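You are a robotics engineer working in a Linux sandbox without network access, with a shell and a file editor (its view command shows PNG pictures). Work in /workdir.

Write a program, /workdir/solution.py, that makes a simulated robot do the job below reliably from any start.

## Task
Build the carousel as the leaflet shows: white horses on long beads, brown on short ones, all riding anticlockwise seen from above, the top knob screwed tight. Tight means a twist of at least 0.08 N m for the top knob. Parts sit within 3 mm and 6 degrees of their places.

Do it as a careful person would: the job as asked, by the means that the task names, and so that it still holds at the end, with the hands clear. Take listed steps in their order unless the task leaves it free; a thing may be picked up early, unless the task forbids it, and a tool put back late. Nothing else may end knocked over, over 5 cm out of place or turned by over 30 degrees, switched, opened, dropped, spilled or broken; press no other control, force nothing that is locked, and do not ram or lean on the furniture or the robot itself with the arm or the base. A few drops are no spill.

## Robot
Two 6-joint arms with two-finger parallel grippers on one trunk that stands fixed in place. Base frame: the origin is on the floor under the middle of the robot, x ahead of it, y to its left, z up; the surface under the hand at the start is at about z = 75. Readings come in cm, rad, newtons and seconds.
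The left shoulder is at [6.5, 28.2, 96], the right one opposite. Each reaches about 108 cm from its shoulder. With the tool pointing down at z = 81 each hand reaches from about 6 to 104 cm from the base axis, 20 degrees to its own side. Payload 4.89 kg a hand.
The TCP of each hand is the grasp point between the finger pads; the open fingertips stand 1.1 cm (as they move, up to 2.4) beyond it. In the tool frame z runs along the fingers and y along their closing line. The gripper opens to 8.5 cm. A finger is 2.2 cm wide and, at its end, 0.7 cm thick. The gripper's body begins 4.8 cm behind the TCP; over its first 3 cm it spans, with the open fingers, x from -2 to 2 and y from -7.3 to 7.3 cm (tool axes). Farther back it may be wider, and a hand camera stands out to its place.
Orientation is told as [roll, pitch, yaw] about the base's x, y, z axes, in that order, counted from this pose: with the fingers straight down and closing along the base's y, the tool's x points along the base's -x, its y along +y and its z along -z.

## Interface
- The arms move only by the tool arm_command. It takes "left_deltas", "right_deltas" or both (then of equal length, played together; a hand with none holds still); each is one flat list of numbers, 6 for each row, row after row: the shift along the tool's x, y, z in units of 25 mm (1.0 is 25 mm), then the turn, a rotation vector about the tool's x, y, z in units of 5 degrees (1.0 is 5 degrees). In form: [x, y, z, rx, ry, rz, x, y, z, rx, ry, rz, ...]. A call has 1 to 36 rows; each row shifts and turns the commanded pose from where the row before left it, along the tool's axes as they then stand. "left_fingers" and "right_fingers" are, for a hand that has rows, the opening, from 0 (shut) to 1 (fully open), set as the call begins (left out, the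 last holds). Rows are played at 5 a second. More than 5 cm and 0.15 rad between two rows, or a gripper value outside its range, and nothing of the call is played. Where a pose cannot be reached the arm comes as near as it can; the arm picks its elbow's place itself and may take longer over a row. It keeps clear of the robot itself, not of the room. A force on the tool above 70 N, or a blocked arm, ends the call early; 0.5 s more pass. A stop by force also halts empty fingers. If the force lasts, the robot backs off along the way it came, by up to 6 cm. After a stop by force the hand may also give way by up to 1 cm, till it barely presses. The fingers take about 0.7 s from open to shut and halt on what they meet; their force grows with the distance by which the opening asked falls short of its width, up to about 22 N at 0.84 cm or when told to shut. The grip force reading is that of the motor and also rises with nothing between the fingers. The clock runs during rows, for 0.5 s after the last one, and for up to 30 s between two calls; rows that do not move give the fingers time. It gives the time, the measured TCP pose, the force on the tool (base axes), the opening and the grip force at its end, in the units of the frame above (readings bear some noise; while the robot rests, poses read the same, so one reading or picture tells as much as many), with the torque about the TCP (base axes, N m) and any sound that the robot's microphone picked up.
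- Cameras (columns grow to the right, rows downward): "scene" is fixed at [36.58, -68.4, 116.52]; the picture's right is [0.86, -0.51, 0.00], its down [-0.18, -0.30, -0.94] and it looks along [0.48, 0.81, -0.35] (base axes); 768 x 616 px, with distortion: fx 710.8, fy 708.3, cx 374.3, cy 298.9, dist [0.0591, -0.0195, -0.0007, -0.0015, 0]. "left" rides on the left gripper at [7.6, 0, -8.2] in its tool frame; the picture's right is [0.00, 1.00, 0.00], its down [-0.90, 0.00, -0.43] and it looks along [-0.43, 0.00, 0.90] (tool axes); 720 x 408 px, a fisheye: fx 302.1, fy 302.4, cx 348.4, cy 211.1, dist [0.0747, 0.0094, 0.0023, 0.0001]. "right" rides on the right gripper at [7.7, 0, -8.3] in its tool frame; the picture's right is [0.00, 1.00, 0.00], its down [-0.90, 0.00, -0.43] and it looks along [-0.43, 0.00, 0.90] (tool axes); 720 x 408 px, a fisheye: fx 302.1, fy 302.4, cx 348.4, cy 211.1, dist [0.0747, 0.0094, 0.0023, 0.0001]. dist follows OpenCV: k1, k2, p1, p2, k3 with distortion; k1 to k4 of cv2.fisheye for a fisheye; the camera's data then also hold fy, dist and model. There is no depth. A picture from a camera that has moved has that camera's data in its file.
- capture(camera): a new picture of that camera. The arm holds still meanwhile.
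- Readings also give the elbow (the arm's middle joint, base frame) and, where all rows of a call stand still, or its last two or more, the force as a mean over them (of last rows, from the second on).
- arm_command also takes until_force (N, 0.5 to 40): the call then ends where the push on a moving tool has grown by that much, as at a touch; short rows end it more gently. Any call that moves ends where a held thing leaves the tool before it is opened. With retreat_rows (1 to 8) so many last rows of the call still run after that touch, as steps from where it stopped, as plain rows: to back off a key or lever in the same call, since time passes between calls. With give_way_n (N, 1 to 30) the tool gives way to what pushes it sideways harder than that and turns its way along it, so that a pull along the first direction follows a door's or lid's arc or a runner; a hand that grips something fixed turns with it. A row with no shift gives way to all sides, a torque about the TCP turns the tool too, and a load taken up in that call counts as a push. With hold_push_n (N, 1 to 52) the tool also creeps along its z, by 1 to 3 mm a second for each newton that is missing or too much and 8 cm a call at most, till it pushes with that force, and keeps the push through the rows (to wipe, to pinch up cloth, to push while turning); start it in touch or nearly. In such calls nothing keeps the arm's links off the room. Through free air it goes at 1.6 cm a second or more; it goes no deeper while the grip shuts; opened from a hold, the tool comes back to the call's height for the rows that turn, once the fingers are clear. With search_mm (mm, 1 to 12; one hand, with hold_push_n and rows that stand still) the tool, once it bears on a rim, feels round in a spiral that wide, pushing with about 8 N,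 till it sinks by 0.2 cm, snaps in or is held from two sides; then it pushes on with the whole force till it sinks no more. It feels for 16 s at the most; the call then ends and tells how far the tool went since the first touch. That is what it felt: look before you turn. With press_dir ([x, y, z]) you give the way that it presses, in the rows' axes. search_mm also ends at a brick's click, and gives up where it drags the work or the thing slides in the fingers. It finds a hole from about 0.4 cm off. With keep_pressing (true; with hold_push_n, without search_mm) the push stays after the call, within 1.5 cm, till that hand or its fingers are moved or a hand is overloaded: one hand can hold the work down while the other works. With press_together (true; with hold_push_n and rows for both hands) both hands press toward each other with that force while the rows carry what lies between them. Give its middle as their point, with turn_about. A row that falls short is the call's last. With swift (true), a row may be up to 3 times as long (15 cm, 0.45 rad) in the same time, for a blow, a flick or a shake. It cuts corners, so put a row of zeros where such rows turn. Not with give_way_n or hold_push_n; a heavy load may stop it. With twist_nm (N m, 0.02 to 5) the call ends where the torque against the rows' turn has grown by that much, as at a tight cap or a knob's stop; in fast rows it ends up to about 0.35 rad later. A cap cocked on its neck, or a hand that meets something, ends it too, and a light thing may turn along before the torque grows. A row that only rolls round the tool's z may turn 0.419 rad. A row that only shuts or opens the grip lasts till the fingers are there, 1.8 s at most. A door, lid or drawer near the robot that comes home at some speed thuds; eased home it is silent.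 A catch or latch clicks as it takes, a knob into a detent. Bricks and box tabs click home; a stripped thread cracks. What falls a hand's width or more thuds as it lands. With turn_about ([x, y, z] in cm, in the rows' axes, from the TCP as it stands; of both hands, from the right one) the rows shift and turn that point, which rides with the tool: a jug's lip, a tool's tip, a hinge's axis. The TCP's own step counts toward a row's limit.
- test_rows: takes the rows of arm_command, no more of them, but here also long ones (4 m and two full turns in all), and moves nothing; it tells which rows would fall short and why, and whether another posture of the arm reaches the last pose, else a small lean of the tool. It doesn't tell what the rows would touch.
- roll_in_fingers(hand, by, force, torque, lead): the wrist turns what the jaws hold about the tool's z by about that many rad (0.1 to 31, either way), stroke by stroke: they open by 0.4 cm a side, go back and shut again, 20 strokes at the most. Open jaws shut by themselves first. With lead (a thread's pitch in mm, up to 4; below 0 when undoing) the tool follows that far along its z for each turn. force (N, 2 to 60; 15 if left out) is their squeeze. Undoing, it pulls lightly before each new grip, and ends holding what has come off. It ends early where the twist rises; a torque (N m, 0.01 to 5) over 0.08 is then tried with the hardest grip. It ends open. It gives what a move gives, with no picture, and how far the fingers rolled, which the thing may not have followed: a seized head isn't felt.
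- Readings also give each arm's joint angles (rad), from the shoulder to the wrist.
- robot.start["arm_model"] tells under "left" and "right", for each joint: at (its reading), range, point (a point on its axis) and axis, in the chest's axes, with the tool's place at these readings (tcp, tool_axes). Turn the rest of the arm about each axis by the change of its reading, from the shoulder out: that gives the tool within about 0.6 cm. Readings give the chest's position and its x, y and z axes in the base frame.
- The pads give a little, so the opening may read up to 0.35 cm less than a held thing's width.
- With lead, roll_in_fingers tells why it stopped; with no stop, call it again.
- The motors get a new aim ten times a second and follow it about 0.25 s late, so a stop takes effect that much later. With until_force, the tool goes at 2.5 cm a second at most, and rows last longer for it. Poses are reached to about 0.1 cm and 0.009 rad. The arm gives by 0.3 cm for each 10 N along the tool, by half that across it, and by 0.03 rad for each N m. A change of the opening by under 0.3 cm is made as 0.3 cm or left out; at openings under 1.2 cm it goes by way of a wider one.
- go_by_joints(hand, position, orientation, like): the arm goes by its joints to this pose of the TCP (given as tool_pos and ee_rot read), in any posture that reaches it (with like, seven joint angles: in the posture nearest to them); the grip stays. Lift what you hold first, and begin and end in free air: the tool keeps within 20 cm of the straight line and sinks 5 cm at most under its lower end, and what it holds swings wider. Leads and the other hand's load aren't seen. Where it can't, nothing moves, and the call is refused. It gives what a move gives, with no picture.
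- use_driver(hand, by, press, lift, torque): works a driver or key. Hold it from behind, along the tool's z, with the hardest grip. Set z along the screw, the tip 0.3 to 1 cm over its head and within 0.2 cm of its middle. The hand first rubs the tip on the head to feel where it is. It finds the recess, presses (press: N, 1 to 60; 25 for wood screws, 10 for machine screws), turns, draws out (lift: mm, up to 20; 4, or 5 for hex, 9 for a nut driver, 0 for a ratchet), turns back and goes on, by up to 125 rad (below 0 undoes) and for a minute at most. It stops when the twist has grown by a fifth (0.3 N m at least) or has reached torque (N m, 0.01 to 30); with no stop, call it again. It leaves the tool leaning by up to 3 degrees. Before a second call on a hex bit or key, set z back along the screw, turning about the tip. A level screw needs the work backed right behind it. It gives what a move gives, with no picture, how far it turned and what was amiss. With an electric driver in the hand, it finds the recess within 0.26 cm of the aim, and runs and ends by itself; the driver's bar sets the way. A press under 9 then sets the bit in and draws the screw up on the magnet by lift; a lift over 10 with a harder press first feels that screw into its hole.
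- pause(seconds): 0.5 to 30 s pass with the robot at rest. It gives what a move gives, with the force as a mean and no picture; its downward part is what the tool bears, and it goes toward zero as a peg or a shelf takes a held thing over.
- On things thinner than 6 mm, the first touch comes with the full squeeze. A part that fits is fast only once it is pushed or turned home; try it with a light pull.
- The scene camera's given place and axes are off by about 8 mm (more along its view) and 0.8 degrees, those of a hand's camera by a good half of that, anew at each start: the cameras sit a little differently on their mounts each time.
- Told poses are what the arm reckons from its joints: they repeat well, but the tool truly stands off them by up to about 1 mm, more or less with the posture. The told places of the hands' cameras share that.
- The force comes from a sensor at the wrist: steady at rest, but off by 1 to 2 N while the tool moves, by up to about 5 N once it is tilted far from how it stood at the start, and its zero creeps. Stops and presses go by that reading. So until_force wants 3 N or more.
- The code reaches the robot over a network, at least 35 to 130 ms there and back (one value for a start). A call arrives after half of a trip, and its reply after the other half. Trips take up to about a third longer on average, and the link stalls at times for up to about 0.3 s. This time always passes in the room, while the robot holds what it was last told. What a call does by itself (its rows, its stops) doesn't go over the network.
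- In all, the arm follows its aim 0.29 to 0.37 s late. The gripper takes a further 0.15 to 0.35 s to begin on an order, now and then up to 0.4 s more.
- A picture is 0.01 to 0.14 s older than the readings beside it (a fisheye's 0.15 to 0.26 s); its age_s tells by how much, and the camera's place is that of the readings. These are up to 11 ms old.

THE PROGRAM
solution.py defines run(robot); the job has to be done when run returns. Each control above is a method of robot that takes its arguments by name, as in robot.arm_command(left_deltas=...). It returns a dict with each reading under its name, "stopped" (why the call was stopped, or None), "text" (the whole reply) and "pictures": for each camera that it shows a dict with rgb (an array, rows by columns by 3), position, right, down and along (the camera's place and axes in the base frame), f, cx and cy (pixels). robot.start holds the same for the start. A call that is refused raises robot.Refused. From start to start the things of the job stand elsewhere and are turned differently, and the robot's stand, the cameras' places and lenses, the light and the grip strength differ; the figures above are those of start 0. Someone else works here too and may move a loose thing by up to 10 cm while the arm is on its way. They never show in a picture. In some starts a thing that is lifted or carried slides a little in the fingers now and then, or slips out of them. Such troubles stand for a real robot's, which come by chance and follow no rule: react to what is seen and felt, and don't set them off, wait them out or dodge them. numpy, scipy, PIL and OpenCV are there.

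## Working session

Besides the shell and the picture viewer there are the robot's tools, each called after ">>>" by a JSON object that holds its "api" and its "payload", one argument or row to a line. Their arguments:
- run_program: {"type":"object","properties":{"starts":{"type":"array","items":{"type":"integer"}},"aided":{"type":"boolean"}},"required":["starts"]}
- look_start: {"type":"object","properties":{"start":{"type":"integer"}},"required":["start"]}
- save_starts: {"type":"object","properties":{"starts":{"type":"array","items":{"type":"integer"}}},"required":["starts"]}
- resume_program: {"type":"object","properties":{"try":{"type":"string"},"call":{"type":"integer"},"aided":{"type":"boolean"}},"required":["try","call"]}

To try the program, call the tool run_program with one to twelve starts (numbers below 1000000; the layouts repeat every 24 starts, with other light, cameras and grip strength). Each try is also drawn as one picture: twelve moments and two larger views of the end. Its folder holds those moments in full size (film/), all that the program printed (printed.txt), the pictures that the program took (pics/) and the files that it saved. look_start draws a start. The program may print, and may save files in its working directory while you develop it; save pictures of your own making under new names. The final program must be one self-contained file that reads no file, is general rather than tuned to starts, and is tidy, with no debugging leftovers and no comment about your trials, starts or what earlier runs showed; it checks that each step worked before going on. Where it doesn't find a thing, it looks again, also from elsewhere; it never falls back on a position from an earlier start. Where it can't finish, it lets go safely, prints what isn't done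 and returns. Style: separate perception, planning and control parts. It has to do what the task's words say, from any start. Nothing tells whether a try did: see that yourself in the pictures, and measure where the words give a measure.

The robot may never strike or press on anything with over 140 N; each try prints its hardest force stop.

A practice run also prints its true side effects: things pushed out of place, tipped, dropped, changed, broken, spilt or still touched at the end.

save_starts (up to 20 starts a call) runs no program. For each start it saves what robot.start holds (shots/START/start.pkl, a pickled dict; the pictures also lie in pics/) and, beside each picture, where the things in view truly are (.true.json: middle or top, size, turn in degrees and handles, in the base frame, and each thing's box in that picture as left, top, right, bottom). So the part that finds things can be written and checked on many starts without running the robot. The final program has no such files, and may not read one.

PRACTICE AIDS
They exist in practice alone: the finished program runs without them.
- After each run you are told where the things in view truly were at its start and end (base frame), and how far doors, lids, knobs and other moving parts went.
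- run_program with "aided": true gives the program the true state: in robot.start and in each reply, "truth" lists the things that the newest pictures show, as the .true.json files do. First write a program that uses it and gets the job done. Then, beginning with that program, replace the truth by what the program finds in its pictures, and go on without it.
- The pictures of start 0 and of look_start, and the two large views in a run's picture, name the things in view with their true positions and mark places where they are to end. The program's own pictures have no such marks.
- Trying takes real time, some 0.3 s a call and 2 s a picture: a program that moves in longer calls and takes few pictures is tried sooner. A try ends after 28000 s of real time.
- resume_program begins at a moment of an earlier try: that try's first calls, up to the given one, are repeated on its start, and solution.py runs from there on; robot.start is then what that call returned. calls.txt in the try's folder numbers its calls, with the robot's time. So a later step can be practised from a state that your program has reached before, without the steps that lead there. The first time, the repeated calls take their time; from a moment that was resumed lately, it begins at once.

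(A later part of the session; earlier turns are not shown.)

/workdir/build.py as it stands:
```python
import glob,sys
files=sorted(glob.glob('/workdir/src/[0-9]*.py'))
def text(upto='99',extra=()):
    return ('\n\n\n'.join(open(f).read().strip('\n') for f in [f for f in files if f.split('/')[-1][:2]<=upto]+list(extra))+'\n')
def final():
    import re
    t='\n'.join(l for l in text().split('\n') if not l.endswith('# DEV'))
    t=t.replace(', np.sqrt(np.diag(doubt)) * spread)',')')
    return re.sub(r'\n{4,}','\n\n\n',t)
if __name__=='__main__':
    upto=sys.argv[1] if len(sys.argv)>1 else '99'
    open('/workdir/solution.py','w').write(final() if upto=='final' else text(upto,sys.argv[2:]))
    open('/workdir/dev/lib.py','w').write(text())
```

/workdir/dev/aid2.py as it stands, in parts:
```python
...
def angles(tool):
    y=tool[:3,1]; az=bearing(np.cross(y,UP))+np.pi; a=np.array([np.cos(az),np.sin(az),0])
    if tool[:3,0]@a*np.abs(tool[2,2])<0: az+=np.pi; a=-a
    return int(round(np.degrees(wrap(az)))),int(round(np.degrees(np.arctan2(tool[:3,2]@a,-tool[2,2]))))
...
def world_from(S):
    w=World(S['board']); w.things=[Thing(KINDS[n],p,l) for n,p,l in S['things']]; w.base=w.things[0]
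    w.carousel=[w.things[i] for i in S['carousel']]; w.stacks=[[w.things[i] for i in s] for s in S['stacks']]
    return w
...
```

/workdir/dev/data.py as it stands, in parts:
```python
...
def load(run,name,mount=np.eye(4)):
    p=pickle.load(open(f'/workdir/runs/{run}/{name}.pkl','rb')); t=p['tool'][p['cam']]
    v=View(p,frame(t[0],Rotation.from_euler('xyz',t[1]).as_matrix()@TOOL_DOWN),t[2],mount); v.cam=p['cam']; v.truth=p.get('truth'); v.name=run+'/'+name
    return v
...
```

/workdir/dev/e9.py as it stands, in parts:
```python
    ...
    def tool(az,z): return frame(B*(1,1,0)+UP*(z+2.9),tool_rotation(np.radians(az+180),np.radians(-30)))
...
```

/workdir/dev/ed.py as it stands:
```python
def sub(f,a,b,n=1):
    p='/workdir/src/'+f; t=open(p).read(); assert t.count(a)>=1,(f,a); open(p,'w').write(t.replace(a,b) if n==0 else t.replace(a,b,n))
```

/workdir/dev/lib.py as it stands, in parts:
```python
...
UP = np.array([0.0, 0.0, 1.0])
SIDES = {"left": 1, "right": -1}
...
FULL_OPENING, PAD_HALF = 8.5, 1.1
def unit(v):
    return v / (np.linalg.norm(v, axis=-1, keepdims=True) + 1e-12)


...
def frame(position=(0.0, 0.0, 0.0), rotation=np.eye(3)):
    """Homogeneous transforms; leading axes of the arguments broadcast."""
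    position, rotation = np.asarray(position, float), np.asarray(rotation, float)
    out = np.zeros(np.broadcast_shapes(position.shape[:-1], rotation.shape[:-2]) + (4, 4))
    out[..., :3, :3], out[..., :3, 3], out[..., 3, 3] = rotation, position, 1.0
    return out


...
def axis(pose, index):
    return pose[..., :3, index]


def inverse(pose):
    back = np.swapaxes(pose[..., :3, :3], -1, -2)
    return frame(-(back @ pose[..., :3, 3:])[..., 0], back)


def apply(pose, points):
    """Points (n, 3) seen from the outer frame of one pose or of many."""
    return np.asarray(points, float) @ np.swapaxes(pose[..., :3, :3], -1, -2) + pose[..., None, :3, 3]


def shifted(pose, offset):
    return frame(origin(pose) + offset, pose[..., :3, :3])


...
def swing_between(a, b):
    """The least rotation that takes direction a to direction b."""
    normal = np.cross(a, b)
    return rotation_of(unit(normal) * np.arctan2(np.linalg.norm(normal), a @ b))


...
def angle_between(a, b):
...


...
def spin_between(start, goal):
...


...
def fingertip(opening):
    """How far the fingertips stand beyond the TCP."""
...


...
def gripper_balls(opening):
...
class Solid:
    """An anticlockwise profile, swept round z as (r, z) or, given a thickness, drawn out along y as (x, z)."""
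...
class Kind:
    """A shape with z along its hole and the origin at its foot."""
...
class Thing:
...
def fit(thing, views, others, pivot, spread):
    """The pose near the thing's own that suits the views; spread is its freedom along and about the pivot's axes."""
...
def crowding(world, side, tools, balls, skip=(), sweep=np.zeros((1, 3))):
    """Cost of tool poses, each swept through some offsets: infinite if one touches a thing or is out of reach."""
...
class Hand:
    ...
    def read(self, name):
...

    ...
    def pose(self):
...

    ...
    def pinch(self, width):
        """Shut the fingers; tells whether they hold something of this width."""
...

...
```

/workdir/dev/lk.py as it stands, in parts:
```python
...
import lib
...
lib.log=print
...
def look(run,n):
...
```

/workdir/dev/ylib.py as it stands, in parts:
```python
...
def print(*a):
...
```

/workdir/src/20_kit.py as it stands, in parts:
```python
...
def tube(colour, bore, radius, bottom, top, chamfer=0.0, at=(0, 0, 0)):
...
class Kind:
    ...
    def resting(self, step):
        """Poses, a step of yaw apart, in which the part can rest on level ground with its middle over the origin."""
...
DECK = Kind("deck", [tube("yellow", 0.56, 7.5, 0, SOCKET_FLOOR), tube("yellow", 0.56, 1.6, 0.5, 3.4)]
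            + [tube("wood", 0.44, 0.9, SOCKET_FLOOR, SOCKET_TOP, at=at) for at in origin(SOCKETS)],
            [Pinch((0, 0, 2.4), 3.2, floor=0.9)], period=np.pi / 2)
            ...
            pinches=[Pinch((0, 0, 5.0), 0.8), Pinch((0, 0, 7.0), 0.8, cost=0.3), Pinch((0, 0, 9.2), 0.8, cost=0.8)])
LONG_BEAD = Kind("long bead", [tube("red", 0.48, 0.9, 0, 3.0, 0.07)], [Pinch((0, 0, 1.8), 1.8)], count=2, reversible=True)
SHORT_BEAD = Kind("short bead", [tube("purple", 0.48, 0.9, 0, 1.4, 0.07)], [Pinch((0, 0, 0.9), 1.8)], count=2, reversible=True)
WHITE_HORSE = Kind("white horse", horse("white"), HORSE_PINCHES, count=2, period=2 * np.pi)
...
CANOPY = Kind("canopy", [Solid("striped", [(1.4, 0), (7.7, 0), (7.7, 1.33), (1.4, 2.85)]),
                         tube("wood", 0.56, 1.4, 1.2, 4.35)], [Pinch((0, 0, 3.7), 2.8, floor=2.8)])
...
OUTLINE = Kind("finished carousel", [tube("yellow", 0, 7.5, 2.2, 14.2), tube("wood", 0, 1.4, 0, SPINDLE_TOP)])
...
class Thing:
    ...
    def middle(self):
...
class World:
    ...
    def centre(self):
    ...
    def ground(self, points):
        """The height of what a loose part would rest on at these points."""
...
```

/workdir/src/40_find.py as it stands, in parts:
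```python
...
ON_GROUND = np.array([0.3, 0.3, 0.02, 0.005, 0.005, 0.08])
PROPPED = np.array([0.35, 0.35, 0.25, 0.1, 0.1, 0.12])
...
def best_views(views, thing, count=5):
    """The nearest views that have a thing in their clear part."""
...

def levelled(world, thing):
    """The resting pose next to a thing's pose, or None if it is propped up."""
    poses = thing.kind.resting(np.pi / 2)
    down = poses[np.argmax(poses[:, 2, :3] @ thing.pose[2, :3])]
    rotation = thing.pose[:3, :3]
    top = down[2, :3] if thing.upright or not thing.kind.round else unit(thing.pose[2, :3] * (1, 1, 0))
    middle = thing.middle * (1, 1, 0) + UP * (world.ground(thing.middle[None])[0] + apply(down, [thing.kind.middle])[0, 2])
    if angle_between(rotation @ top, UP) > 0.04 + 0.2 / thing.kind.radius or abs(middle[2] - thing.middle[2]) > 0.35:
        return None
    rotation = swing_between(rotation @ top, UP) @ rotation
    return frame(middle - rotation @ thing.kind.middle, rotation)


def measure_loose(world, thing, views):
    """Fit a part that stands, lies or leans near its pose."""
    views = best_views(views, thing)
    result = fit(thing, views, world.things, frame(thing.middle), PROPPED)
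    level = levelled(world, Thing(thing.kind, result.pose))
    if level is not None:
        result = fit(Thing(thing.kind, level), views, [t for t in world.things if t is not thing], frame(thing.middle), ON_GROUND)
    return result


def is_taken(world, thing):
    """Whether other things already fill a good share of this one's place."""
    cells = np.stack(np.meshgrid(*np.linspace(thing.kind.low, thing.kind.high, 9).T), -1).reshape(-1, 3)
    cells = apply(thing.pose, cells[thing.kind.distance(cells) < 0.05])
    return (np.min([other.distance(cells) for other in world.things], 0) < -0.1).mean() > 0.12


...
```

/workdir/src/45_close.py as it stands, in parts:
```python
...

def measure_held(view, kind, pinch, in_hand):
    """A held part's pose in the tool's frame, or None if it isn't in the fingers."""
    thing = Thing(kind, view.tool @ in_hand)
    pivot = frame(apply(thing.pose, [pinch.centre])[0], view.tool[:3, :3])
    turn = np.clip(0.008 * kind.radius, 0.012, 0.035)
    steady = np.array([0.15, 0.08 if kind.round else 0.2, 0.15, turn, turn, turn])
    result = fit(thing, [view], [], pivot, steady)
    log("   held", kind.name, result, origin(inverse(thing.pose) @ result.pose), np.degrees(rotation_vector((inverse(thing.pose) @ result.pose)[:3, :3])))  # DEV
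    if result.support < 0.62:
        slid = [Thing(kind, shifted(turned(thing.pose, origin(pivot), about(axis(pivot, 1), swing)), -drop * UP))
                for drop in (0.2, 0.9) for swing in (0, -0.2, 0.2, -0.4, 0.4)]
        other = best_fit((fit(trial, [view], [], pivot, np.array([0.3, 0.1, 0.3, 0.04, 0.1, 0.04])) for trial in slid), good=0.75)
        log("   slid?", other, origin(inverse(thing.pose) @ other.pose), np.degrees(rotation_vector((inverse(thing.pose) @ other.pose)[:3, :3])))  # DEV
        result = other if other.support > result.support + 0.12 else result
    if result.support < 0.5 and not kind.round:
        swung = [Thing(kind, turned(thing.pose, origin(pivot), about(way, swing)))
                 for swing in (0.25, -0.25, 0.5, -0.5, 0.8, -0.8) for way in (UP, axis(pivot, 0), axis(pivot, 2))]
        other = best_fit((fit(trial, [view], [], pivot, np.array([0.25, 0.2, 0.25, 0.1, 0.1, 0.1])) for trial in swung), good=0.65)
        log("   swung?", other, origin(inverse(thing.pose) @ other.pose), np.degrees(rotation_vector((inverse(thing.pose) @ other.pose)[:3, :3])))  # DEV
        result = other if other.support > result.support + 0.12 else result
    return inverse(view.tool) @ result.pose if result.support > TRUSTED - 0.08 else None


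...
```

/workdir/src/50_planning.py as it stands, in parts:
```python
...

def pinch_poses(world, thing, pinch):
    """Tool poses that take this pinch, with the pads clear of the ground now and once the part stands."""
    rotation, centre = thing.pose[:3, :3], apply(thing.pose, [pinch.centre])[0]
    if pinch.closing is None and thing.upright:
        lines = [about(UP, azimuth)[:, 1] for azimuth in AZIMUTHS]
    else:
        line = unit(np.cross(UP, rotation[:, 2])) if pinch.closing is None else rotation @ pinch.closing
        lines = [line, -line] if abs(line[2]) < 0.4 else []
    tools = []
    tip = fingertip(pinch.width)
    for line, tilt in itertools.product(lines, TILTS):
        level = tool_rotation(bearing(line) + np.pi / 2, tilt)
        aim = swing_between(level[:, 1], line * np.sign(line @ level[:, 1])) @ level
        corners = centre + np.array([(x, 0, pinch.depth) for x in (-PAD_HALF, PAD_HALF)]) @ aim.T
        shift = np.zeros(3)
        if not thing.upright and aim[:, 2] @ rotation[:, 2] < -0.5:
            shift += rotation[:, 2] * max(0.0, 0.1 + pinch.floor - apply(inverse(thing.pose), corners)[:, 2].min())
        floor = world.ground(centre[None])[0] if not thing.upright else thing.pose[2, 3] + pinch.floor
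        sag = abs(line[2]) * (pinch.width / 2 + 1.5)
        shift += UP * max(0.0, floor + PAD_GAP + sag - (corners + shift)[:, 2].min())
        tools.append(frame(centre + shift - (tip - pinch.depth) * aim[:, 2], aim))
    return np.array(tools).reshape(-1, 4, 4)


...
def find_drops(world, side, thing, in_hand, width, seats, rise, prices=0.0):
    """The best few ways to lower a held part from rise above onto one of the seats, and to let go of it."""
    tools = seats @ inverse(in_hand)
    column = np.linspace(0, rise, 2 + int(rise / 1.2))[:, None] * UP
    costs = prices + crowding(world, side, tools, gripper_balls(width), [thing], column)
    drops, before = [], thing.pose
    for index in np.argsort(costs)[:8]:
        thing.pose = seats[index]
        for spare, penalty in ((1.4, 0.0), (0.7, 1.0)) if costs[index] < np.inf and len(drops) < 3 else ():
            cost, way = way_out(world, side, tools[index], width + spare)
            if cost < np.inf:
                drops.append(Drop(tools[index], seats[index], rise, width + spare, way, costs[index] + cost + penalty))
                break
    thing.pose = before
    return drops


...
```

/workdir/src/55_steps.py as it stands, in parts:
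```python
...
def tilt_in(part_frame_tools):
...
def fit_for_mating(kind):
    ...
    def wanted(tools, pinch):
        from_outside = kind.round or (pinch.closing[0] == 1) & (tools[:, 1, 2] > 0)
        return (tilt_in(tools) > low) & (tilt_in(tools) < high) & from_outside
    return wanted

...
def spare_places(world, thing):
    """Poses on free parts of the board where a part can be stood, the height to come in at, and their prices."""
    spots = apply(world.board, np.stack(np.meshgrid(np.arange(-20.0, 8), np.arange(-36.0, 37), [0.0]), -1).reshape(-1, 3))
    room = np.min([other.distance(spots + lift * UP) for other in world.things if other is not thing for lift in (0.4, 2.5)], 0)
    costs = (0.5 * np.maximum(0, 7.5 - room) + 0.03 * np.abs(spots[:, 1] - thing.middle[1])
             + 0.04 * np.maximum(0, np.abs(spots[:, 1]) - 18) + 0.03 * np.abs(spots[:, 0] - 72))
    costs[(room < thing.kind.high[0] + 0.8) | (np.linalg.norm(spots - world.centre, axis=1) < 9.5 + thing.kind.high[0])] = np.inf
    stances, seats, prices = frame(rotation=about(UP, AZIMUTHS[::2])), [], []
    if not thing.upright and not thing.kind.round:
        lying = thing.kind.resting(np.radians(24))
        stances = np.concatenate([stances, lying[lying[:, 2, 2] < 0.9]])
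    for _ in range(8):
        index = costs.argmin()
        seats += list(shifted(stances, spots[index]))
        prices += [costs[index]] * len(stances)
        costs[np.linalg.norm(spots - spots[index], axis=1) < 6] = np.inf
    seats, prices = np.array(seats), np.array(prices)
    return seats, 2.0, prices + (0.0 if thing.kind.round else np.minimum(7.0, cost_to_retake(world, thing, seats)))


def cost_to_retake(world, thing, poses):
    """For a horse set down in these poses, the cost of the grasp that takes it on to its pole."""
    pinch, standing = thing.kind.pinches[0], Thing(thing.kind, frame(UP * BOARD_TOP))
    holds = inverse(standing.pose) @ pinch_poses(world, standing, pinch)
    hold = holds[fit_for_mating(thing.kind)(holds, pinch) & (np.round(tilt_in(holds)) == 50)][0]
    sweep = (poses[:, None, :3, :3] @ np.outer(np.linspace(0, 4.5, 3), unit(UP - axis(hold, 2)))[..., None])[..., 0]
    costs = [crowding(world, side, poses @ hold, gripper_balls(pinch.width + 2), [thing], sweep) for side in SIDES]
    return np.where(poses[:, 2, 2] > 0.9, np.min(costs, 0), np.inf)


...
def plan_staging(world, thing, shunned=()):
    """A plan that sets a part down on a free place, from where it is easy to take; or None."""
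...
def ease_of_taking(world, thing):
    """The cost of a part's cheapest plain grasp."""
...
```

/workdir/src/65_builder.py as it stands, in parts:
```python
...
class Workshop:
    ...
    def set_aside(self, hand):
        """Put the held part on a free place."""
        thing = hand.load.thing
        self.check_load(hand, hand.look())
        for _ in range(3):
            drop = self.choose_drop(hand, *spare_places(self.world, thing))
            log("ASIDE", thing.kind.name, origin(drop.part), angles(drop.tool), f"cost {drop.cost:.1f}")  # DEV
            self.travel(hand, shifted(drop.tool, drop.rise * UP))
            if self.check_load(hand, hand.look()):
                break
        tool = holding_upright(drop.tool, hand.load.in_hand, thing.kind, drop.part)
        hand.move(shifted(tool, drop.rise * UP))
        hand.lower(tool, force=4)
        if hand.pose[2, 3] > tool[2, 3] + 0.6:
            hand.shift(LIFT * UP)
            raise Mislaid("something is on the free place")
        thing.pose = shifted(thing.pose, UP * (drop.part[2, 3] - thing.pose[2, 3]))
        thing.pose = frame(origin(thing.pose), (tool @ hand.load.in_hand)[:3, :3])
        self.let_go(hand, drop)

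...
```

View /workdir/v/a.png

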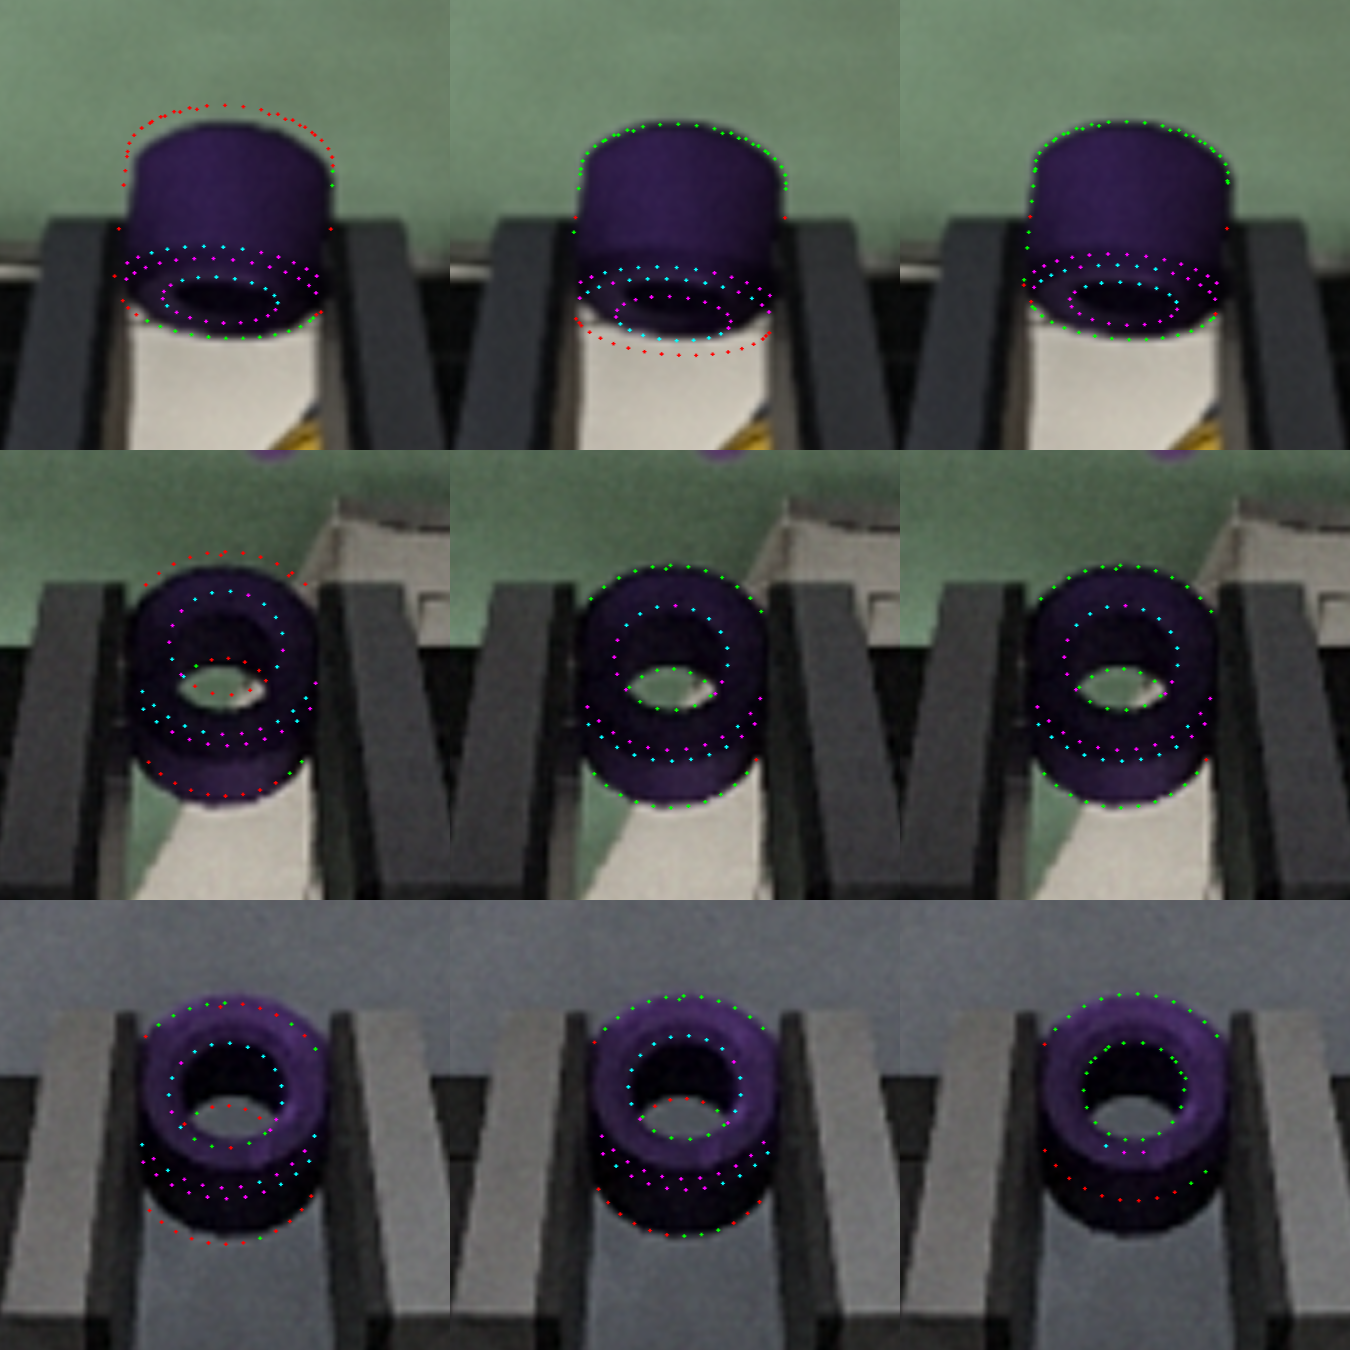

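```bash
cd /workdir/dev; cat > b1.py <<'E'
from lk import *
lib.log=lambda *a:None
S=[]
for f in sorted(glob.glob('/workdir/runs/01[34]*/looks/*.pkl')):
    d=pickle.load(open(f,'rb')); st=d['state']
    if d['side'] in st.get('loads',{}):
        n=st['things'][st['loads'][d['side']][0]][0]
        if 'bead' in n: S.append((f.split('/')[3],int(f[-7:-4]),n))
print(S)
D=[]
for run,n,name in S:
    v,w=look(run,n); L=v.load; t0=Thing(L.thing.kind,v.tool@L.in_hand)
    T=min([t for t in v.truth if t['name']==name],key=lambda t:np.linalg.norm(t0.middle-t['centre']))
    D.append((v,L,np.array(T['centre']),name,run,n))
def kind(name,cr,cz,bore,ci,R=.9):
    h=3.0 if 'long' in name else 1.4
    prof=[(bore+ci,0),(R-cr,0),(R,cz),(R,h-cz),(R-cr,h),(bore+ci,h)]+([(bore,h-ci),(bore,ci)] if ci else [])
    return Kind(name,[Solid('red' if 'long' in name else 'purple',prof)],reversible=True)
for P in [(.07,.07,.48,0),(.12,.12,.48,0),(.16,.16,.48,0),(.2,.2,.48,0),(.25,.25,.48,0),(.16,.16,.48,.06),(.16,.16,.45,0),(.16,.16,.52,0),(.1,.2,.48,0),(.2,.1,.48,0),(.12,.12,.48,0,.87)]:
    out=[];E=[]
    for v,L,c,name,run,n in D:
        k=kind(name,*P); t0=Thing(k,v.tool@L.in_hand); t0.pose=shifted(t0.pose,c-t0.middle)
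        r=fit(t0,[v],[],frame(t0.middle,v.tool[:3,:3]),np.array([.2,.1,.2,.035,.035,.035]))
        out.append(r.support); E.append((Thing(k,r.pose).middle-c)@unit(c-v.eye))
    print(P,'%.3f'%np.mean(out),np.round(out,2),'depth %.2f'%np.mean(E),np.round(E,1))
E
OMP_NUM_THREADS=1 python b1.py
```

```text
[('013_start12', 32, 'short bead'), ('013_start12', 35, 'long bead'), ('013_start12', 39, 'short bead'), ('013_start12', 43, 'long bead'), ('013_start15', 21, 'short bead'), ('013_start15', 22, 'short bead'), ('014_start13', 14, 'short bead'), ('014_start13', 15, 'short bead'), ('014_start7', 14, 'long bead'), ('014_start7', 15, 'long bead'), ('014_start7', 17, 'short bead'), ('014_start7', 18, 'short bead'), ('014_start7', 19, 'short bead')]
(0.07, 0.07, 0.48, 0) 0.750 [0.92 0.81 0.83 0.9  0.67 0.68 0.69 0.69 0.71 0.74 0.76 0.56 0.78] depth 0.37 [0.3 0.2 0.3 0.2 0.6 0.7 0.6 0.5 0.2 0.2 0.3 0.3 0.4]
(0.12, 0.12, 0.48, 0) 0.756 [0.84 0.87 0.69 0.84 0.68 0.68 0.78 0.79 0.77 0.8  0.75 0.61 0.74] depth 0.23 [0.4 0.2 0.2 0.2 0.3 0.3 0.4 0.3 0.  0.  0.2 0.2 0.3]
(0.16, 0.16, 0.48, 0) 0.764 [0.86 0.83 0.7  0.83 0.69 0.71 0.78 0.8  0.79 0.81 0.76 0.64 0.72] depth 0.09 [ 0.2  0.1  0.2  0.1  0.   0.1  0.2  0.1 -0.1 -0.1  0.  -0.1  0.4]
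(0.2, 0.2, 0.48, 0) 0.720 [0.83 0.7  0.66 0.73 0.69 0.7  0.74 0.74 0.76 0.77 0.73 0.59 0.71] depth -0.05 [ 0.1  0.1  0.1  0.1 -0.3 -0.2 -0.1 -0.1 -0.3 -0.2 -0.1 -0.3  0.5]
(0.25, 0.25, 0.48, 0) 0.696 [0.78 0.72 0.65 0.71 0.58 0.65 0.71 0.72 0.73 0.72 0.71 0.57 0.78] depth -0.15 [ 0.2  0.1  0.1  0.1 -0.6 -0.5 -0.2 -0.3 -0.4 -0.4 -0.3 -0.2  0.4]
(0.16, 0.16, 0.48, 0.06) 0.731 [0.87 0.78 0.62 0.75 0.66 0.7  0.76 0.79 0.76 0.77 0.71 0.64 0.69] depth 0.07 [ 0.2  0.   0.2  0.1 -0.   0.   0.2  0.1 -0.1 -0.1  0.1 -0.1  0.4]
(0.16, 0.16, 0.45, 0) 0.758 [0.86 0.84 0.66 0.84 0.67 0.7  0.76 0.77 0.76 0.77 0.83 0.69 0.71] depth 0.06 [ 0.2 -0.   0.1 -0.  -0.   0.1  0.2  0.1 -0.1 -0.1  0.  -0.   0.3]
(0.16, 0.16, 0.52, 0) 0.735 [0.79 0.75 0.58 0.73 0.71 0.73 0.8  0.83 0.8  0.81 0.75 0.71 0.57] depth 0.02 [ 0.3 -0.   0.2 -0.  -0.   0.   0.2  0.1 -0.1 -0.1  0.  -0.2 -0.2]
(0.1, 0.2, 0.48, 0) 0.759 [0.91 0.87 0.82 0.89 0.64 0.62 0.68 0.74 0.73 0.75 0.79 0.66 0.78] depth 0.17 [ 0.2  0.1  0.2  0.2  0.2  0.3  0.4  0.3  0.   0.1 -0.1 -0.1  0.4]
(0.2, 0.1, 0.48, 0) 0.721 [0.83 0.72 0.69 0.74 0.62 0.65 0.76 0.8  0.75 0.79 0.76 0.57 0.7 ] depth 0.20 [ 0.2  0.2  0.2  0.2  0.3  0.4  0.3  0.2 -0.1 -0.1  0.1  0.1  0.5]
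(0.12, 0.12, 0.48, 0, 0.87) 0.753 [0.88 0.81 0.69 0.79 0.7  0.68 0.75 0.76 0.79 0.81 0.74 0.63 0.77] depth -0.01 [ 0.  -0.1 -0.1 -0.1  0.1  0.1  0.2  0.1 -0.1 -0.1 -0.2 -0.2  0.2]
```

```bash
cd /workdir/dev; sed -i '/^for P in/,$d' b1.py; cat >> b1.py <<'E'
def ev(P):
    out=[];E=[]
    for v,L,c,name,run,n in D:
        k=kind(name,*P); t0=Thing(k,v.tool@L.in_hand); t0.pose=shifted(t0.pose,c-t0.middle)
        r=fit(t0,[v],[],frame(t0.middle,v.tool[:3,:3]),np.array([.09,.08,.09,.03,.03,.03]))
        out.append(r.support); E.append((Thing(k,r.pose).middle-c)@unit(c-v.eye))
    return np.mean(out),P,np.round(out,2),np.round(np.mean(E),2)
R=[ev((cr,cz,b,0,R)) for cr in (.1,.13,.16) for cz in (.13,.17,.22,.28) for b in (.45,.48) for R in (.9,.885)]
for r in sorted(R,key=lambda r:-r[0])[:14]: print('%.3f'%r[0],*r[1:])
E
OMP_NUM_THREADS=1 python b1.py | tail -14
```

```text
0.770 (0.1, 0.17, 0.48, 0, 0.885) [0.93 0.82 0.83 0.85 0.66 0.63 0.72 0.8  0.79 0.77 0.78 0.63 0.79] 0.04
0.770 (0.1, 0.13, 0.48, 0, 0.885) [0.92 0.82 0.83 0.85 0.7  0.69 0.75 0.74 0.76 0.81 0.74 0.62 0.78] 0.07
0.762 (0.16, 0.13, 0.48, 0, 0.9) [0.86 0.81 0.7  0.81 0.71 0.72 0.79 0.82 0.78 0.8  0.78 0.64 0.68] 0.07
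0.761 (0.13, 0.13, 0.45, 0, 0.885) [0.84 0.82 0.68 0.86 0.71 0.64 0.79 0.79 0.8  0.8  0.81 0.67 0.7 ] 0.03
0.760 (0.1, 0.17, 0.48, 0, 0.9) [0.92 0.85 0.83 0.88 0.62 0.64 0.7  0.77 0.78 0.75 0.77 0.64 0.72] 0.11
0.760 (0.1, 0.13, 0.48, 0, 0.9) [0.93 0.87 0.84 0.85 0.66 0.66 0.73 0.75 0.76 0.78 0.74 0.6  0.71] 0.15
0.759 (0.16, 0.17, 0.45, 0, 0.885) [0.85 0.82 0.68 0.83 0.67 0.7  0.74 0.76 0.8  0.81 0.81 0.68 0.71] -0.06
0.757 (0.1, 0.17, 0.45, 0, 0.885) [0.87 0.85 0.79 0.87 0.65 0.61 0.72 0.77 0.78 0.74 0.79 0.61 0.79] 0.03
0.756 (0.1, 0.13, 0.45, 0, 0.885) [0.84 0.82 0.79 0.84 0.66 0.67 0.74 0.75 0.75 0.77 0.79 0.63 0.78] 0.07
0.756 (0.13, 0.13, 0.45, 0, 0.9) [0.83 0.87 0.66 0.85 0.68 0.68 0.77 0.79 0.79 0.78 0.83 0.66 0.65] 0.1
0.755 (0.13, 0.17, 0.48, 0, 0.885) [0.86 0.83 0.7  0.8  0.69 0.66 0.76 0.79 0.81 0.81 0.75 0.61 0.74] 0.01
0.754 (0.13, 0.13, 0.48, 0, 0.9) [0.84 0.86 0.7  0.83 0.68 0.68 0.76 0.78 0.79 0.81 0.77 0.62 0.69] 0.11
0.754 (0.13, 0.13, 0.48, 0, 0.885) [0.86 0.83 0.72 0.8  0.69 0.64 0.79 0.78 0.8  0.81 0.73 0.62 0.72] 0.04
0.754 (0.16, 0.13, 0.45, 0, 0.9) [0.84 0.83 0.67 0.85 0.68 0.63 0.77 0.81 0.8  0.78 0.82 0.66 0.65] 0.06
```

```bash
cd /workdir/dev; python - <<'E'
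from ed import sub
sub('20_kit.py','tube("red", 0.48, 0.9, 0, 3.0, 0.07)','tube("red", 0.48, 0.885, 0, 3.0, 0.11)')
sub('20_kit.py','tube("purple", 0.48, 0.9, 0, 1.4, 0.07)','tube("purple", 0.48, 0.885, 0, 1.4, 0.11)')
sub('50_planning.py','''            shift += rotation[:, 2] * max(0.0, 0.1 + pinch.floor - apply(inverse(thing.pose), corners)[:, 2].min())
''','''            shift += rotation[:, 2] * np.clip(0.1 + pinch.floor - apply(inverse(thing.pose), corners)[:, 2].min(), 0.0, 0.15)
''')
sub('50_planning.py','''def pinch_poses(world, thing, pinch):
    """Tool poses that take this pinch, with the pads clear of the ground now and once the part stands."""
''','''def overhang(tools, width):
    """For tool poses in a part's frame, how far the pads stand out below its foot; negative if they end above it."""
    return -apply(tools, [(x, 0, fingertip(width)) for x in (-PAD_HALF, PAD_HALF)])[..., 2].min(-1)


def pinch_poses(world, thing, pinch):
    """Tool poses that take this pinch, with the pads clear of the ground now and, if they can be, once the part stands."""
''')
sub('50_planning.py','''    tools = seats @ inverse(in_hand)
    column''','''    tools = shifted(seats @ inverse(in_hand), UP * max(0.0, overhang(inverse(in_hand), width) + 0.18) * thing.kind.round)
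    column''')
sub('55_steps.py','''        return (tilt_in(tools) > low) & (tilt_in(tools) < high) & from_outside
''','''        return (tilt_in(tools) > low) & (tilt_in(tools) < high) & from_outside & (overhang(tools, pinch.width) < 0)
''')
sub('65_builder.py','''        if hand.pose[2, 3] > tool[2, 3] + 0.6:
''','''        if hand.pose[2, 3] > max(tool[2, 3], drop.tool[2, 3]) + 0.6:
''')
sub('45_close.py','''def measure_held(view, kind, pinch, in_hand):''','''def likelier(usual, other):
    """Of two fits the first, unless the other is clearly better; the more it is turned, the clearer."""
    turn = angle_between(axis(usual.pose, 2), axis(other.pose, 2))
    return other if other.support > usual.support + 0.12 + 0.2 * min(turn, 0.5) else usual


def measure_held(view, kind, pinch, in_hand):''')
s=open('/workdir/src/45_close.py').read()
s=s.replace("        result = other if other.support > result.support + 0.12 else result\n","        result = likelier(result, other)\n")
open('/workdir/src/45_close.py','w').write(s)
E
cd ..; python build.py 99 dev/aid2.py; cd dev; cat > p7.py <<'E'
from lk import *
lib.log=lambda *a:None
for run in sys.argv[1:]:
    w=world_from(pickle.load(open(sorted(glob.glob(f'/workdir/runs/{run}/state_*.pkl'))[-1],'rb')))
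    outline=Thing(OUTLINE,w.base.pose,loose=False)
    for t in [t for t in w.things if t.loose and t.middle[0]>w.centre[0] and t.kind not in(DECK,CANOPY)]:
        w.things.append(outline); later=ease_of_taking(w,t); w.things.remove(outline)
        P=[plan_staging(w,t) for _ in range(3)]
        print(run,t.kind.name,t.middle,'later %.1f'%later,[p and (p.grasp.side,angles(p.grasp.tool),round(p.grasp.pinch.width,1),round(p.cost,1)) for p in P])
E
OMP_NUM_THREADS=1 python p7.py 014_start18 014_start20 014_start8 014_start11;  OMP_NUM_THREADS=1 python p5.py 20,7,14
```

```text
014_start18 brown horse [93.58 -5.73 78.7 ] later 0.4 [('right', (-170, -30), 1.5, np.float64(0.3)), ('right', (-170, -30), 1.5, np.float64(0.3)), ('right', (-170, -30), 1.5, np.float64(0.3))]
014_start18 long bead [104.03  -2.68  76.49] later 2.3 [('right', (36, 45), 1.8, np.float64(2.3)), ('right', (36, 45), 1.8, np.float64(2.3)), ('right', (36, 45), 1.8, np.float64(2.3))]
014_start20 white horse [86.85 21.49 78.7 ] later 0.2 [('left', (169, 0), 1.5, np.float64(0.2)), ('left', (169, 0), 1.5, np.float64(0.2)), ('left', (169, 0), 1.5, np.float64(0.2))]
014_start20 short bead [98.53 -7.05 75.9 ] later inf [None, None, None]
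014_start8 brown horse [ 98.44 -17.67  78.71] later 0.4 [('right', (-145, -30), 1.5, np.float64(0.4)), ('right', (-145, -30), 1.5, np.float64(0.4)), ('right', (-145, -30), 1.5, np.float64(0.4))]
014_start11 brown horse [ 95.71 -21.6   78.7 ] later 0.4 [('right', (-156, -15), 1.5, np.float64(0.4)), ('right', (-156, -15), 1.5, np.float64(0.4)), ('right', (-156, -15), 1.5, np.float64(0.4))]
014_start11 long bead [ 90.94 -16.91  77.4 ] later 0.8 [('right', (-180, -15), 1.8, np.float64(0.3)), ('right', (-180, -15), 1.8, np.float64(0.3)), ('right', (-180, -15), 1.8, np.float64(0.3))]
20 white horse [96.5  6.5 77.8] yaw 77 up left (-55, 35) SEARCH w 2.3 open 3.5 cost 1.8 line [-0.73  0.65  0.2 ] along [-0.5  -0.32 -0.8 ] centre [ 2.3 -0.   4.3] roll 11
20 brown horse [98.2 17.1 75.7] yaw -102 LYING left (173, -22) SEARCH w 5.1 open 6.5 cost 3.7 line [-1.   -0.01  0.09] along [-0.03 -0.93 -0.37] centre [-0.4  0.5  1.7] roll 0
20 short bead [96.8 -5.6 75.9] yaw 174 LYING right (-6, 45) plain w 1.8 open 3.3 cost 0.8 line [0. 1. 0.] along [ 0.71  0.   -0.71] centre [0.  0.  0.9] roll 0
7 white horse [98.5  7.  75.7] yaw -118 LYING left (-177, -33) SEARCH w 2.0 open 3.0 cost 3.0 line [-0.86  0.06  0.51] along [-0.32 -0.84 -0.44] centre [2.4 0.5 4.5] roll 3
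7 long bead [ 96.2 -12.8  76.5] yaw 97 up right (-180, -30) plain w 1.8 open 3.3 cost 0.6 line [ 0.99 -0.12  0.  ] along [-0.06 -0.5  -0.87] centre [0.  0.  1.8] roll 0
14 long bead [101.8  -2.5  75.9] yaw -172 LYING right (-172, -38) plain w 1.8 open 3.3 cost 1.3 line [-0. -1. -0.] along [ 0.79  0.   -0.62] centre [0.  0.  1.8] roll 0
```

```bash
cd /workdir/dev; python - <<'E'
from ed import sub
s=open('/workdir/src/40_find.py').read()
a=s.index('def levelled'); b=s.index('def is_taken')
s=s[:a]+'''def measure_loose(world, thing, views):
    """Fit a part that stands, lies or leans near its pose."""
    views = best_views(views, thing)
    result = fit(thing, views, world.things, frame(thing.middle), PROPPED)
    free = Thing(thing.kind, result.pose)
    level = Thing(thing.kind, world.settled(free))
    lean = np.linalg.norm(spin_between(free.pose, level.pose))
    if lean < 0.04 + 0.2 / thing.kind.radius and abs(level.middle[2] - free.middle[2]) < 0.35:
        result = fit(level, views, [t for t in world.things if t is not thing], frame(thing.middle), ON_GROUND)
    return result


'''+s[b:]
open('/workdir/src/40_find.py','w').write(s)
s=open('/workdir/src/20_kit.py').read().rstrip('\n')+'''

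    def settled(self, thing):
        """The pose next to a thing's own in which it rests level on the ground."""
        poses = thing.kind.resting(np.pi / 2)
        rest, rotation = poses[np.argmax(poses[:, 2, :3] @ thing.pose[2, :3])], thing.pose[:3, :3]
        top = rest[2, :3] if thing.upright or not thing.kind.round else unit(thing.pose[2, :3] * (1, 1, 0))
        middle = thing.middle * (1, 1, 0) + UP * (self.ground(thing.middle[None])[0] + apply(rest, [thing.kind.middle])[0, 2])
        rotation = swing_between(rotation @ top, UP) @ rotation
        return frame(middle - rotation @ thing.kind.middle, rotation)
'''
open('/workdir/src/20_kit.py','w').write(s)
sub('55_steps.py','''    if not thing.upright and not thing.kind.round:
        lying = thing.kind.resting(np.radians(24))
        stances = np.concatenate([stances, lying[lying[:, 2, 2] < 0.9]])
''','''    if not thing.upright:
        foot = thing.middle * (1, 1, 0) + UP * world.ground(thing.middle[None])[0]
        stances = np.concatenate([stances, stances @ shifted(world.settled(thing), -foot)])
''')
sub('55_steps.py','''    return seats, 2.0, prices + (0.0 if thing.kind.round else np.minimum(7.0, cost_to_retake(world, thing, seats)))
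''','''    later = np.where(seats[:, 2, 2] > 0.9, 0.0 if thing.kind.round else cost_to_retake(world, thing, seats), np.inf)
    return seats, 2.0, prices + np.minimum(7.0, later)
''')
sub('55_steps.py','''    costs = [crowding(world, side, poses @ hold, gripper_balls(pinch.width + 2), [thing], sweep) for side in SIDES]
    return np.where(poses[:, 2, 2] > 0.9, np.min(costs, 0), np.inf)
''','''    return np.min([crowding(world, side, poses @ hold, gripper_balls(pinch.width + 2), [thing], sweep) for side in SIDES], 0)
''')
E
grep -n "levelled" ../src/*.py *.py | head; cd ..; python build.py 99 dev/aid2.py; cd dev; OMP_NUM_THREADS=1 python p7.py 014_start20;  OMP_NUM_THREADS=1 python fake2.py 7,20,22; grep -h "^ASIDE" /tmp/dry7/log.txt /tmp/dry20/log.txt /tmp/dry22/log.txt;  OMP_NUM_THREADS=1 python t3.py 0 014_start20 014_start11 012_start43
```

```text
lib.py:866:def levelled(world, thing):
lib.py:883:    level = levelled(world, Thing(thing.kind, result.pose))
014_start20 white horse [86.85 21.49 78.7 ] later 0.2 [('left', (169, 0), 1.5, np.float64(0.2)), ('left', (169, 0), 1.5, np.float64(0.2)), ('left', (169, 0), 1.5, np.float64(0.2))]
014_start20 short bead [98.53 -7.05 75.9 ] later inf [('right', (146, -38), np.float64(1.5), np.float64(3.5)), ('right', (-33, 38), np.float64(1.5), np.float64(3.4)), ('right', (143, -38), np.float64(1.5), np.float64(3.5))]
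The carousel is built and its knob is tight.
7 clock 1182 calls 598 pics 75 cpu 19 {'FETCH': 19, 'DRAG': 7, 'ASIDE': 3} [] 
The carousel is built and its knob is tight.
20 clock 1210 calls 616 pics 78 cpu 24 {'FETCH': 20, 'DRAG': 7, 'ASIDE': 4} [] 
The carousel is built and its knob is tight.
22 clock 1188 calls 610 pics 72 cpu 22 {'FETCH': 18, 'DRAG': 7, 'ASIDE': 2} [] 
ASIDE white horse [65.  18.5 75.9] (82, 63) cost 2.7
ASIDE long bead [68.  -1.5 75.9] (-169, -30) cost 1.4
ASIDE short bead [65.   6.5 75.9] (12, 52) cost 2.7
ASIDE white horse [66.  12.5 75.9] (-141, 15) cost 1.3
ASIDE brown horse [66.  35.5 75.9] (-126, 65) cost 2.9
ASIDE short bead [ 65.  -15.5  75.9] (-168, -45) cost 2.1
ASIDE brown horse [70.   1.5 75.9] (144, 0) cost 0.8
ASIDE white horse [70.  -6.5 75.9] (-97, -47) cost 2.9
ASIDE white horse [70.  19.5 75.9] (-85, -40) cost 2.0
014_start20 15s 16 [] ded 0.73/0.24 cac 0.80/0.26 coc 0.94/0.63 pop 0.84/0.33 whh 0.73/0.53 brh 0.69/0.52 knk 0.76/0.49 lob 0.88/0.65 shb 0.74/0.47 false (0.21, 'pole')
014_start11 14s 16 [] ded 0.83/0.26 cac 0.72/0.24 coc 0.88/0.59 pop 0.70/0.38 whh 0.71/0.58 brh 0.67/0.54 knk 0.76/0.53 lob 0.80/0.63 shb 0.70/0.69 false (0.22, 'pole')
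012_start43 13s 16 [] ded 0.84/0.26 cac 0.83/0.22 coc 0.88/0.57 pop 0.81/0.42 whh 0.69/0.54 brh 0.70/0.53 knk 0.79/0.54 lob 0.84/0.66 shb 0.74/0.68 false None
```

>>> {"api": "run_program", "payload": {
  "starts": [68,55,49,70],
  "aided": true
}}

```text
start 68: the program ran to its end; ended at 1567 s after 799 calls; force stops 0; side effects: none; picture: runs/015_start68/film.png
truly, at the start (base frame, cm): carousel deck middle [89.4, 34.0, 77.6], turned -179.0 degrees; centre column middle [65.8, 20.8, 80.1], turned 101.0 degrees; striped canopy middle [86.5, -23.0, 78.1], turned -90.0 degrees; carousel pole middle [74.0, 29.5, 81.2], turned -90.0 degrees; long bead middle [70.0, -8.7, 77.4], turned -57.0 degrees; carousel horse middle [96.5, 6.5, 77.8], turned 77.0 degrees; carousel pole middle [74.0, 24.5, 81.2], turned -90.0 degrees; short bead middle [96.8, -5.6, 75.8], turned 84.0 degrees; carousel horse middle [69.3, -1.4, 78.7], turned 63.0 degrees; carousel pole middle [74.0, 19.5, 81.2], turned -90.0 degrees; long bead middle [74.0, -20.5, 77.4], turned -90.0 degrees; carousel horse middle [87.0, 21.6, 78.7], turned 169.0 degrees; carousel pole middle [74.0, 14.5, 81.2], turned -90.0 degrees; short bead middle [68.5, 4.7, 76.6], turned 150.0 degrees; carousel horse middle [98.2, 17.1, 75.7], turned -102.0 degrees; top knob middle [74.0, -26.5, 77.8], turned -90.0 degrees
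truly, at the end (base frame, cm): carousel deck middle [84.9, 4.5, 79.8], turned 15.0 degrees; centre column middle [84.9, 4.6, 85.7], turned -180.0 degrees; striped canopy middle [84.9, 4.6, 90.9], turned -79.0 degrees; long bead middle [82.2, 0.1, 81.8], turned -42.0 degrees; carousel horse middle [87.5, 9.1, 84.6], turned 147.0 degrees; carousel pole middle [89.3, 1.8, 84.2], turned 50.0 degrees; short bead middle [80.5, 7.1, 81.0], turned 128.0 degrees; carousel horse middle [80.5, 7.0, 83.0], turned -120.0 degrees; carousel pole middle [82.1, 0.1, 84.2], turned 176.0 degrees; carousel horse middle [82.2, 0.0, 84.6], turned -31.0 degrees; carousel pole middle [80.6, 7.1, 84.2], turned 165.0 degrees; short bead middle [89.3, 1.9, 81.0], turned 12.0 degrees; carousel horse middle [89.3, 2.0, 83.0], turned 59.0 degrees; top knob middle [84.9, 4.6, 95.1], turned 117.0 degrees
The carousel is built and its knob is tight.

start 55: the program ran to its end; ended at 1384 s after 645 calls; force stops 0; side effects: none; picture: runs/015_start55/film.png
truly, at the start (base frame, cm): carousel deck middle [86.5, 22.0, 77.6], turned -90.0 degrees; centre column middle [70.3, 10.7, 80.1], turned -63.0 degrees; striped canopy middle [86.5, -33.0, 78.1], turned -90.0 degrees; carousel pole middle [74.0, 19.5, 81.2], turned -90.0 degrees; long bead middle [96.2, -12.8, 76.5], turned 97.0 degrees; carousel horse middle [68.0, -17.4, 78.7], turned 33.0 degrees; carousel pole middle [74.0, 14.5, 81.2], turned -90.0 degrees; short bead middle [97.1, -17.2, 75.8], turned 96.0 degrees; carousel horse middle [67.3, -23.9, 78.7], turned 7.0 degrees; carousel pole middle [74.0, 9.5, 81.2], turned -90.0 degrees; long bead middle [65.3, -33.1, 77.4], turned -59.0 degrees;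 carousel horse middle [98.5, 7.0, 75.7], turned -118.0 degrees; carousel pole middle [74.0, 4.5, 81.2], turned -90.0 degrees; short bead middle [89.3, 4.9, 76.6], turned 155.0 degrees; carousel horse middle [70.7, -10.3, 78.7], turned -136.0 degrees; top knob middle [74.0, -36.5, 77.8], turned -90.0 degrees
truly, at the end (base frame, cm): carousel deck middle [84.8, -5.5, 79.8], turned 171.0 degrees; centre column middle [84.8, -5.5, 85.7], turned 161.0 degrees; striped canopy middle [84.9, -5.5, 90.9], turned -83.0 degrees; carousel pole middle [89.0, -2.7, 84.2], turned -34.0 degrees; long bead middle [87.8, -9.7, 81.8], turned -85.0 degrees; carousel horse middle [81.7, -1.4, 84.6], turned -144.0 degrees; carousel pole middle [80.5, -8.6, 84.2], turned 156.0 degrees; short bead middle [89.0, -2.6, 81.0], turned -20.0 degrees; carousel horse middle [88.9, -2.6, 83.0], turned 127.0 degrees; carousel pole middle [81.8, -1.3, 84.2], turned 170.0 degrees; long bead middle [81.8, -1.4, 81.8], turned 102.0 degrees; carousel horse middle [87.9, -9.5, 84.6], turned 39.0 degrees; carousel pole middle [87.8, -9.7, 84.2], turned -156.0 degrees; short bead middle [80.5, -8.6, 81.0], turned -172.0 degrees; carousel horse middle [80.6, -8.7, 83.0], turned -52.0 degrees; top knob middle [84.8, -5.5, 95.1], turned 130.0 degrees
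The carousel is built and its knob is tight.

start 49: the program ran to its end; ended at 1576 s after 760 calls; force stops 0; side effects: none; picture: runs/015_start49/film.png
truly, at the start (base frame, cm): carousel deck middle [86.5, 27.0, 77.6], turned -90.0 degrees; centre column middle [64.6, 14.3, 80.1], turned 176.0 degrees; striped canopy middle [86.5, -28.0, 78.1], turned -90.0 degrees; carousel pole middle [74.0, 24.5, 81.2], turned -90.0 degrees; long bead middle [92.6, -16.6, 77.4], turned 76.0 degrees; carousel horse middle [66.3, -7.0, 78.7], turned 37.0 degrees; carousel pole middle [74.0, 19.5, 81.2], turned -90.0 degrees; short bead middle [66.3, -1.4, 76.6], turned 136.0 degrees; carousel horse middle [86.1, -15.2, 78.7], turned 29.0 degrees; carousel pole middle [74.0, 14.5, 81.2], turned -90.0 degrees; long bead middle [74.0, -25.5, 77.4], turned -90.0 degrees; carousel horse middle [67.1, 8.1, 78.7], turned -34.0 degrees; carousel pole middle [74.0, 9.5, 81.2], turned -90.0 degrees; short bead middle [97.6, -10.5, 75.7], turned -68.0 degrees; carousel horse middle [91.8, 11.5, 78.7], turned -109.0 degrees; top knob middle [64.7, -29.8, 77.3], turned -100.0 degrees
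truly, at the end (base frame, cm): carousel deck middle [84.8, -0.6, 79.8], turned 87.0 degrees; centre column middle [84.8, -0.5, 85.7], turned -176.0 degrees; striped canopy middle [84.7, -0.6, 90.9], turned -71.0 degrees; carousel pole middle [88.6, 2.9, 84.2], turned 119.0 degrees; long bead middle [88.7, 2.9, 81.8], turned -107.0 degrees; carousel horse middle [81.0, -4.0, 84.6], turned -40.0 degrees; carousel pole middle [88.2, -4.5, 84.2], turned -116.0 degrees; short bead middle [81.3, 3.3, 81.0], turned 138.0 degrees; carousel horse middle [88.2, -4.4, 83.0], turned 45.0 degrees; carousel pole middle [80.9, -4.0, 84.2], turned -175.0 degrees; long bead middle [80.9, -4.0, 81.8], turned -83.0 degrees; carousel horse middle [88.5, 3.0, 84.6], turned 137.0 degrees; carousel pole middle [81.3, 3.3, 84.2], turned 178.0 degrees; short bead middle [88.2, -4.4, 81.0], turned 59.0 degrees; carousel horse middle [81.2, 3.3, 83.0], turned -139.0 degrees; top knob middle [84.8, -0.5, 95.1], turned -148.0 degrees
The carousel is built and its knob is tight.

start 70: the program ran to its end; ended at 1297 s after 659 calls; force stops 0; side effects: none; picture: runs/015_start70/film.png
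truly, at the start (base frame, cm): carousel deck middle [94.3, 28.5, 77.6], turned -132.0 degrees; centre column middle [76.5, 28.0, 80.1], turned 16.0 degrees; striped canopy middle [91.5, -28.0, 78.1], turned -90.0 degrees; carousel pole middle [79.0, 24.5, 81.2], turned -90.0 degrees; long bead middle [80.3, -17.0, 77.4], turned -124.0 degrees; carousel horse middle [69.2, -17.0, 78.7], turned 45.0 degrees; carousel pole middle [79.0, 19.5, 81.2], turned -90.0 degrees; short bead middle [72.2, 11.3, 76.6], turned -173.0 degrees; carousel horse middle [103.4, -14.7, 75.7], turned -136.0 degrees; carousel pole middle [79.0, 14.5, 81.2], turned -90.0 degrees; long bead middle [69.9, -35.3, 77.4], turned 78.0 degrees; carousel horse middle [101.2, -4.4, 77.8], turned 99.0 degrees; carousel pole middle [79.0, 9.5, 81.2], turned -90.0 degrees; short bead middle [87.8, -17.4, 76.6], turned -138.0 degrees; carousel horse middle [77.2, -0.6, 78.7], turned -23.0 degrees; top knob middle [79.0, -31.5, 77.8], turned -90.0 degrees
truly, at the end (base frame, cm): carousel deck middle [90.0, -0.7, 79.8], turned 93.0 degrees; centre column middle [90.0, -0.6, 85.7], turned -114.0 degrees; striped canopy middle [90.0, -0.6, 90.9], turned -78.0 degrees; carousel pole middle [93.4, 3.2, 84.2], turned -16.0 degrees; long bead middle [93.5, 3.2, 81.8], turned 26.0 degrees; carousel horse middle [86.5, -4.5, 84.6], turned -41.0 degrees; carousel pole middle [93.6, -4.2, 84.2], turned -111.0 degrees; short bead middle [86.1, 2.8, 81.0], turned -169.0 degrees; carousel horse middle [93.8, -4.1, 83.0], turned 48.0 degrees; carousel pole middle [86.4, -4.5, 84.2], turned -177.0 degrees; long bead middle [86.4, -4.5, 81.8], turned -59.0 degrees; carousel horse middle [93.3, 3.2, 84.6], turned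 138.0 degrees; carousel pole middle [86.1, 2.8, 84.2], turned 154.0 degrees; short bead middle [93.8, -4.2, 81.0], turned -61.0 degrees; carousel horse middle [86.1, 2.7, 83.0], turned -132.0 degrees; top knob middle [90.0, -0.6, 95.1], turned -77.0 degrees
The carousel is built and its knob is tight.
```

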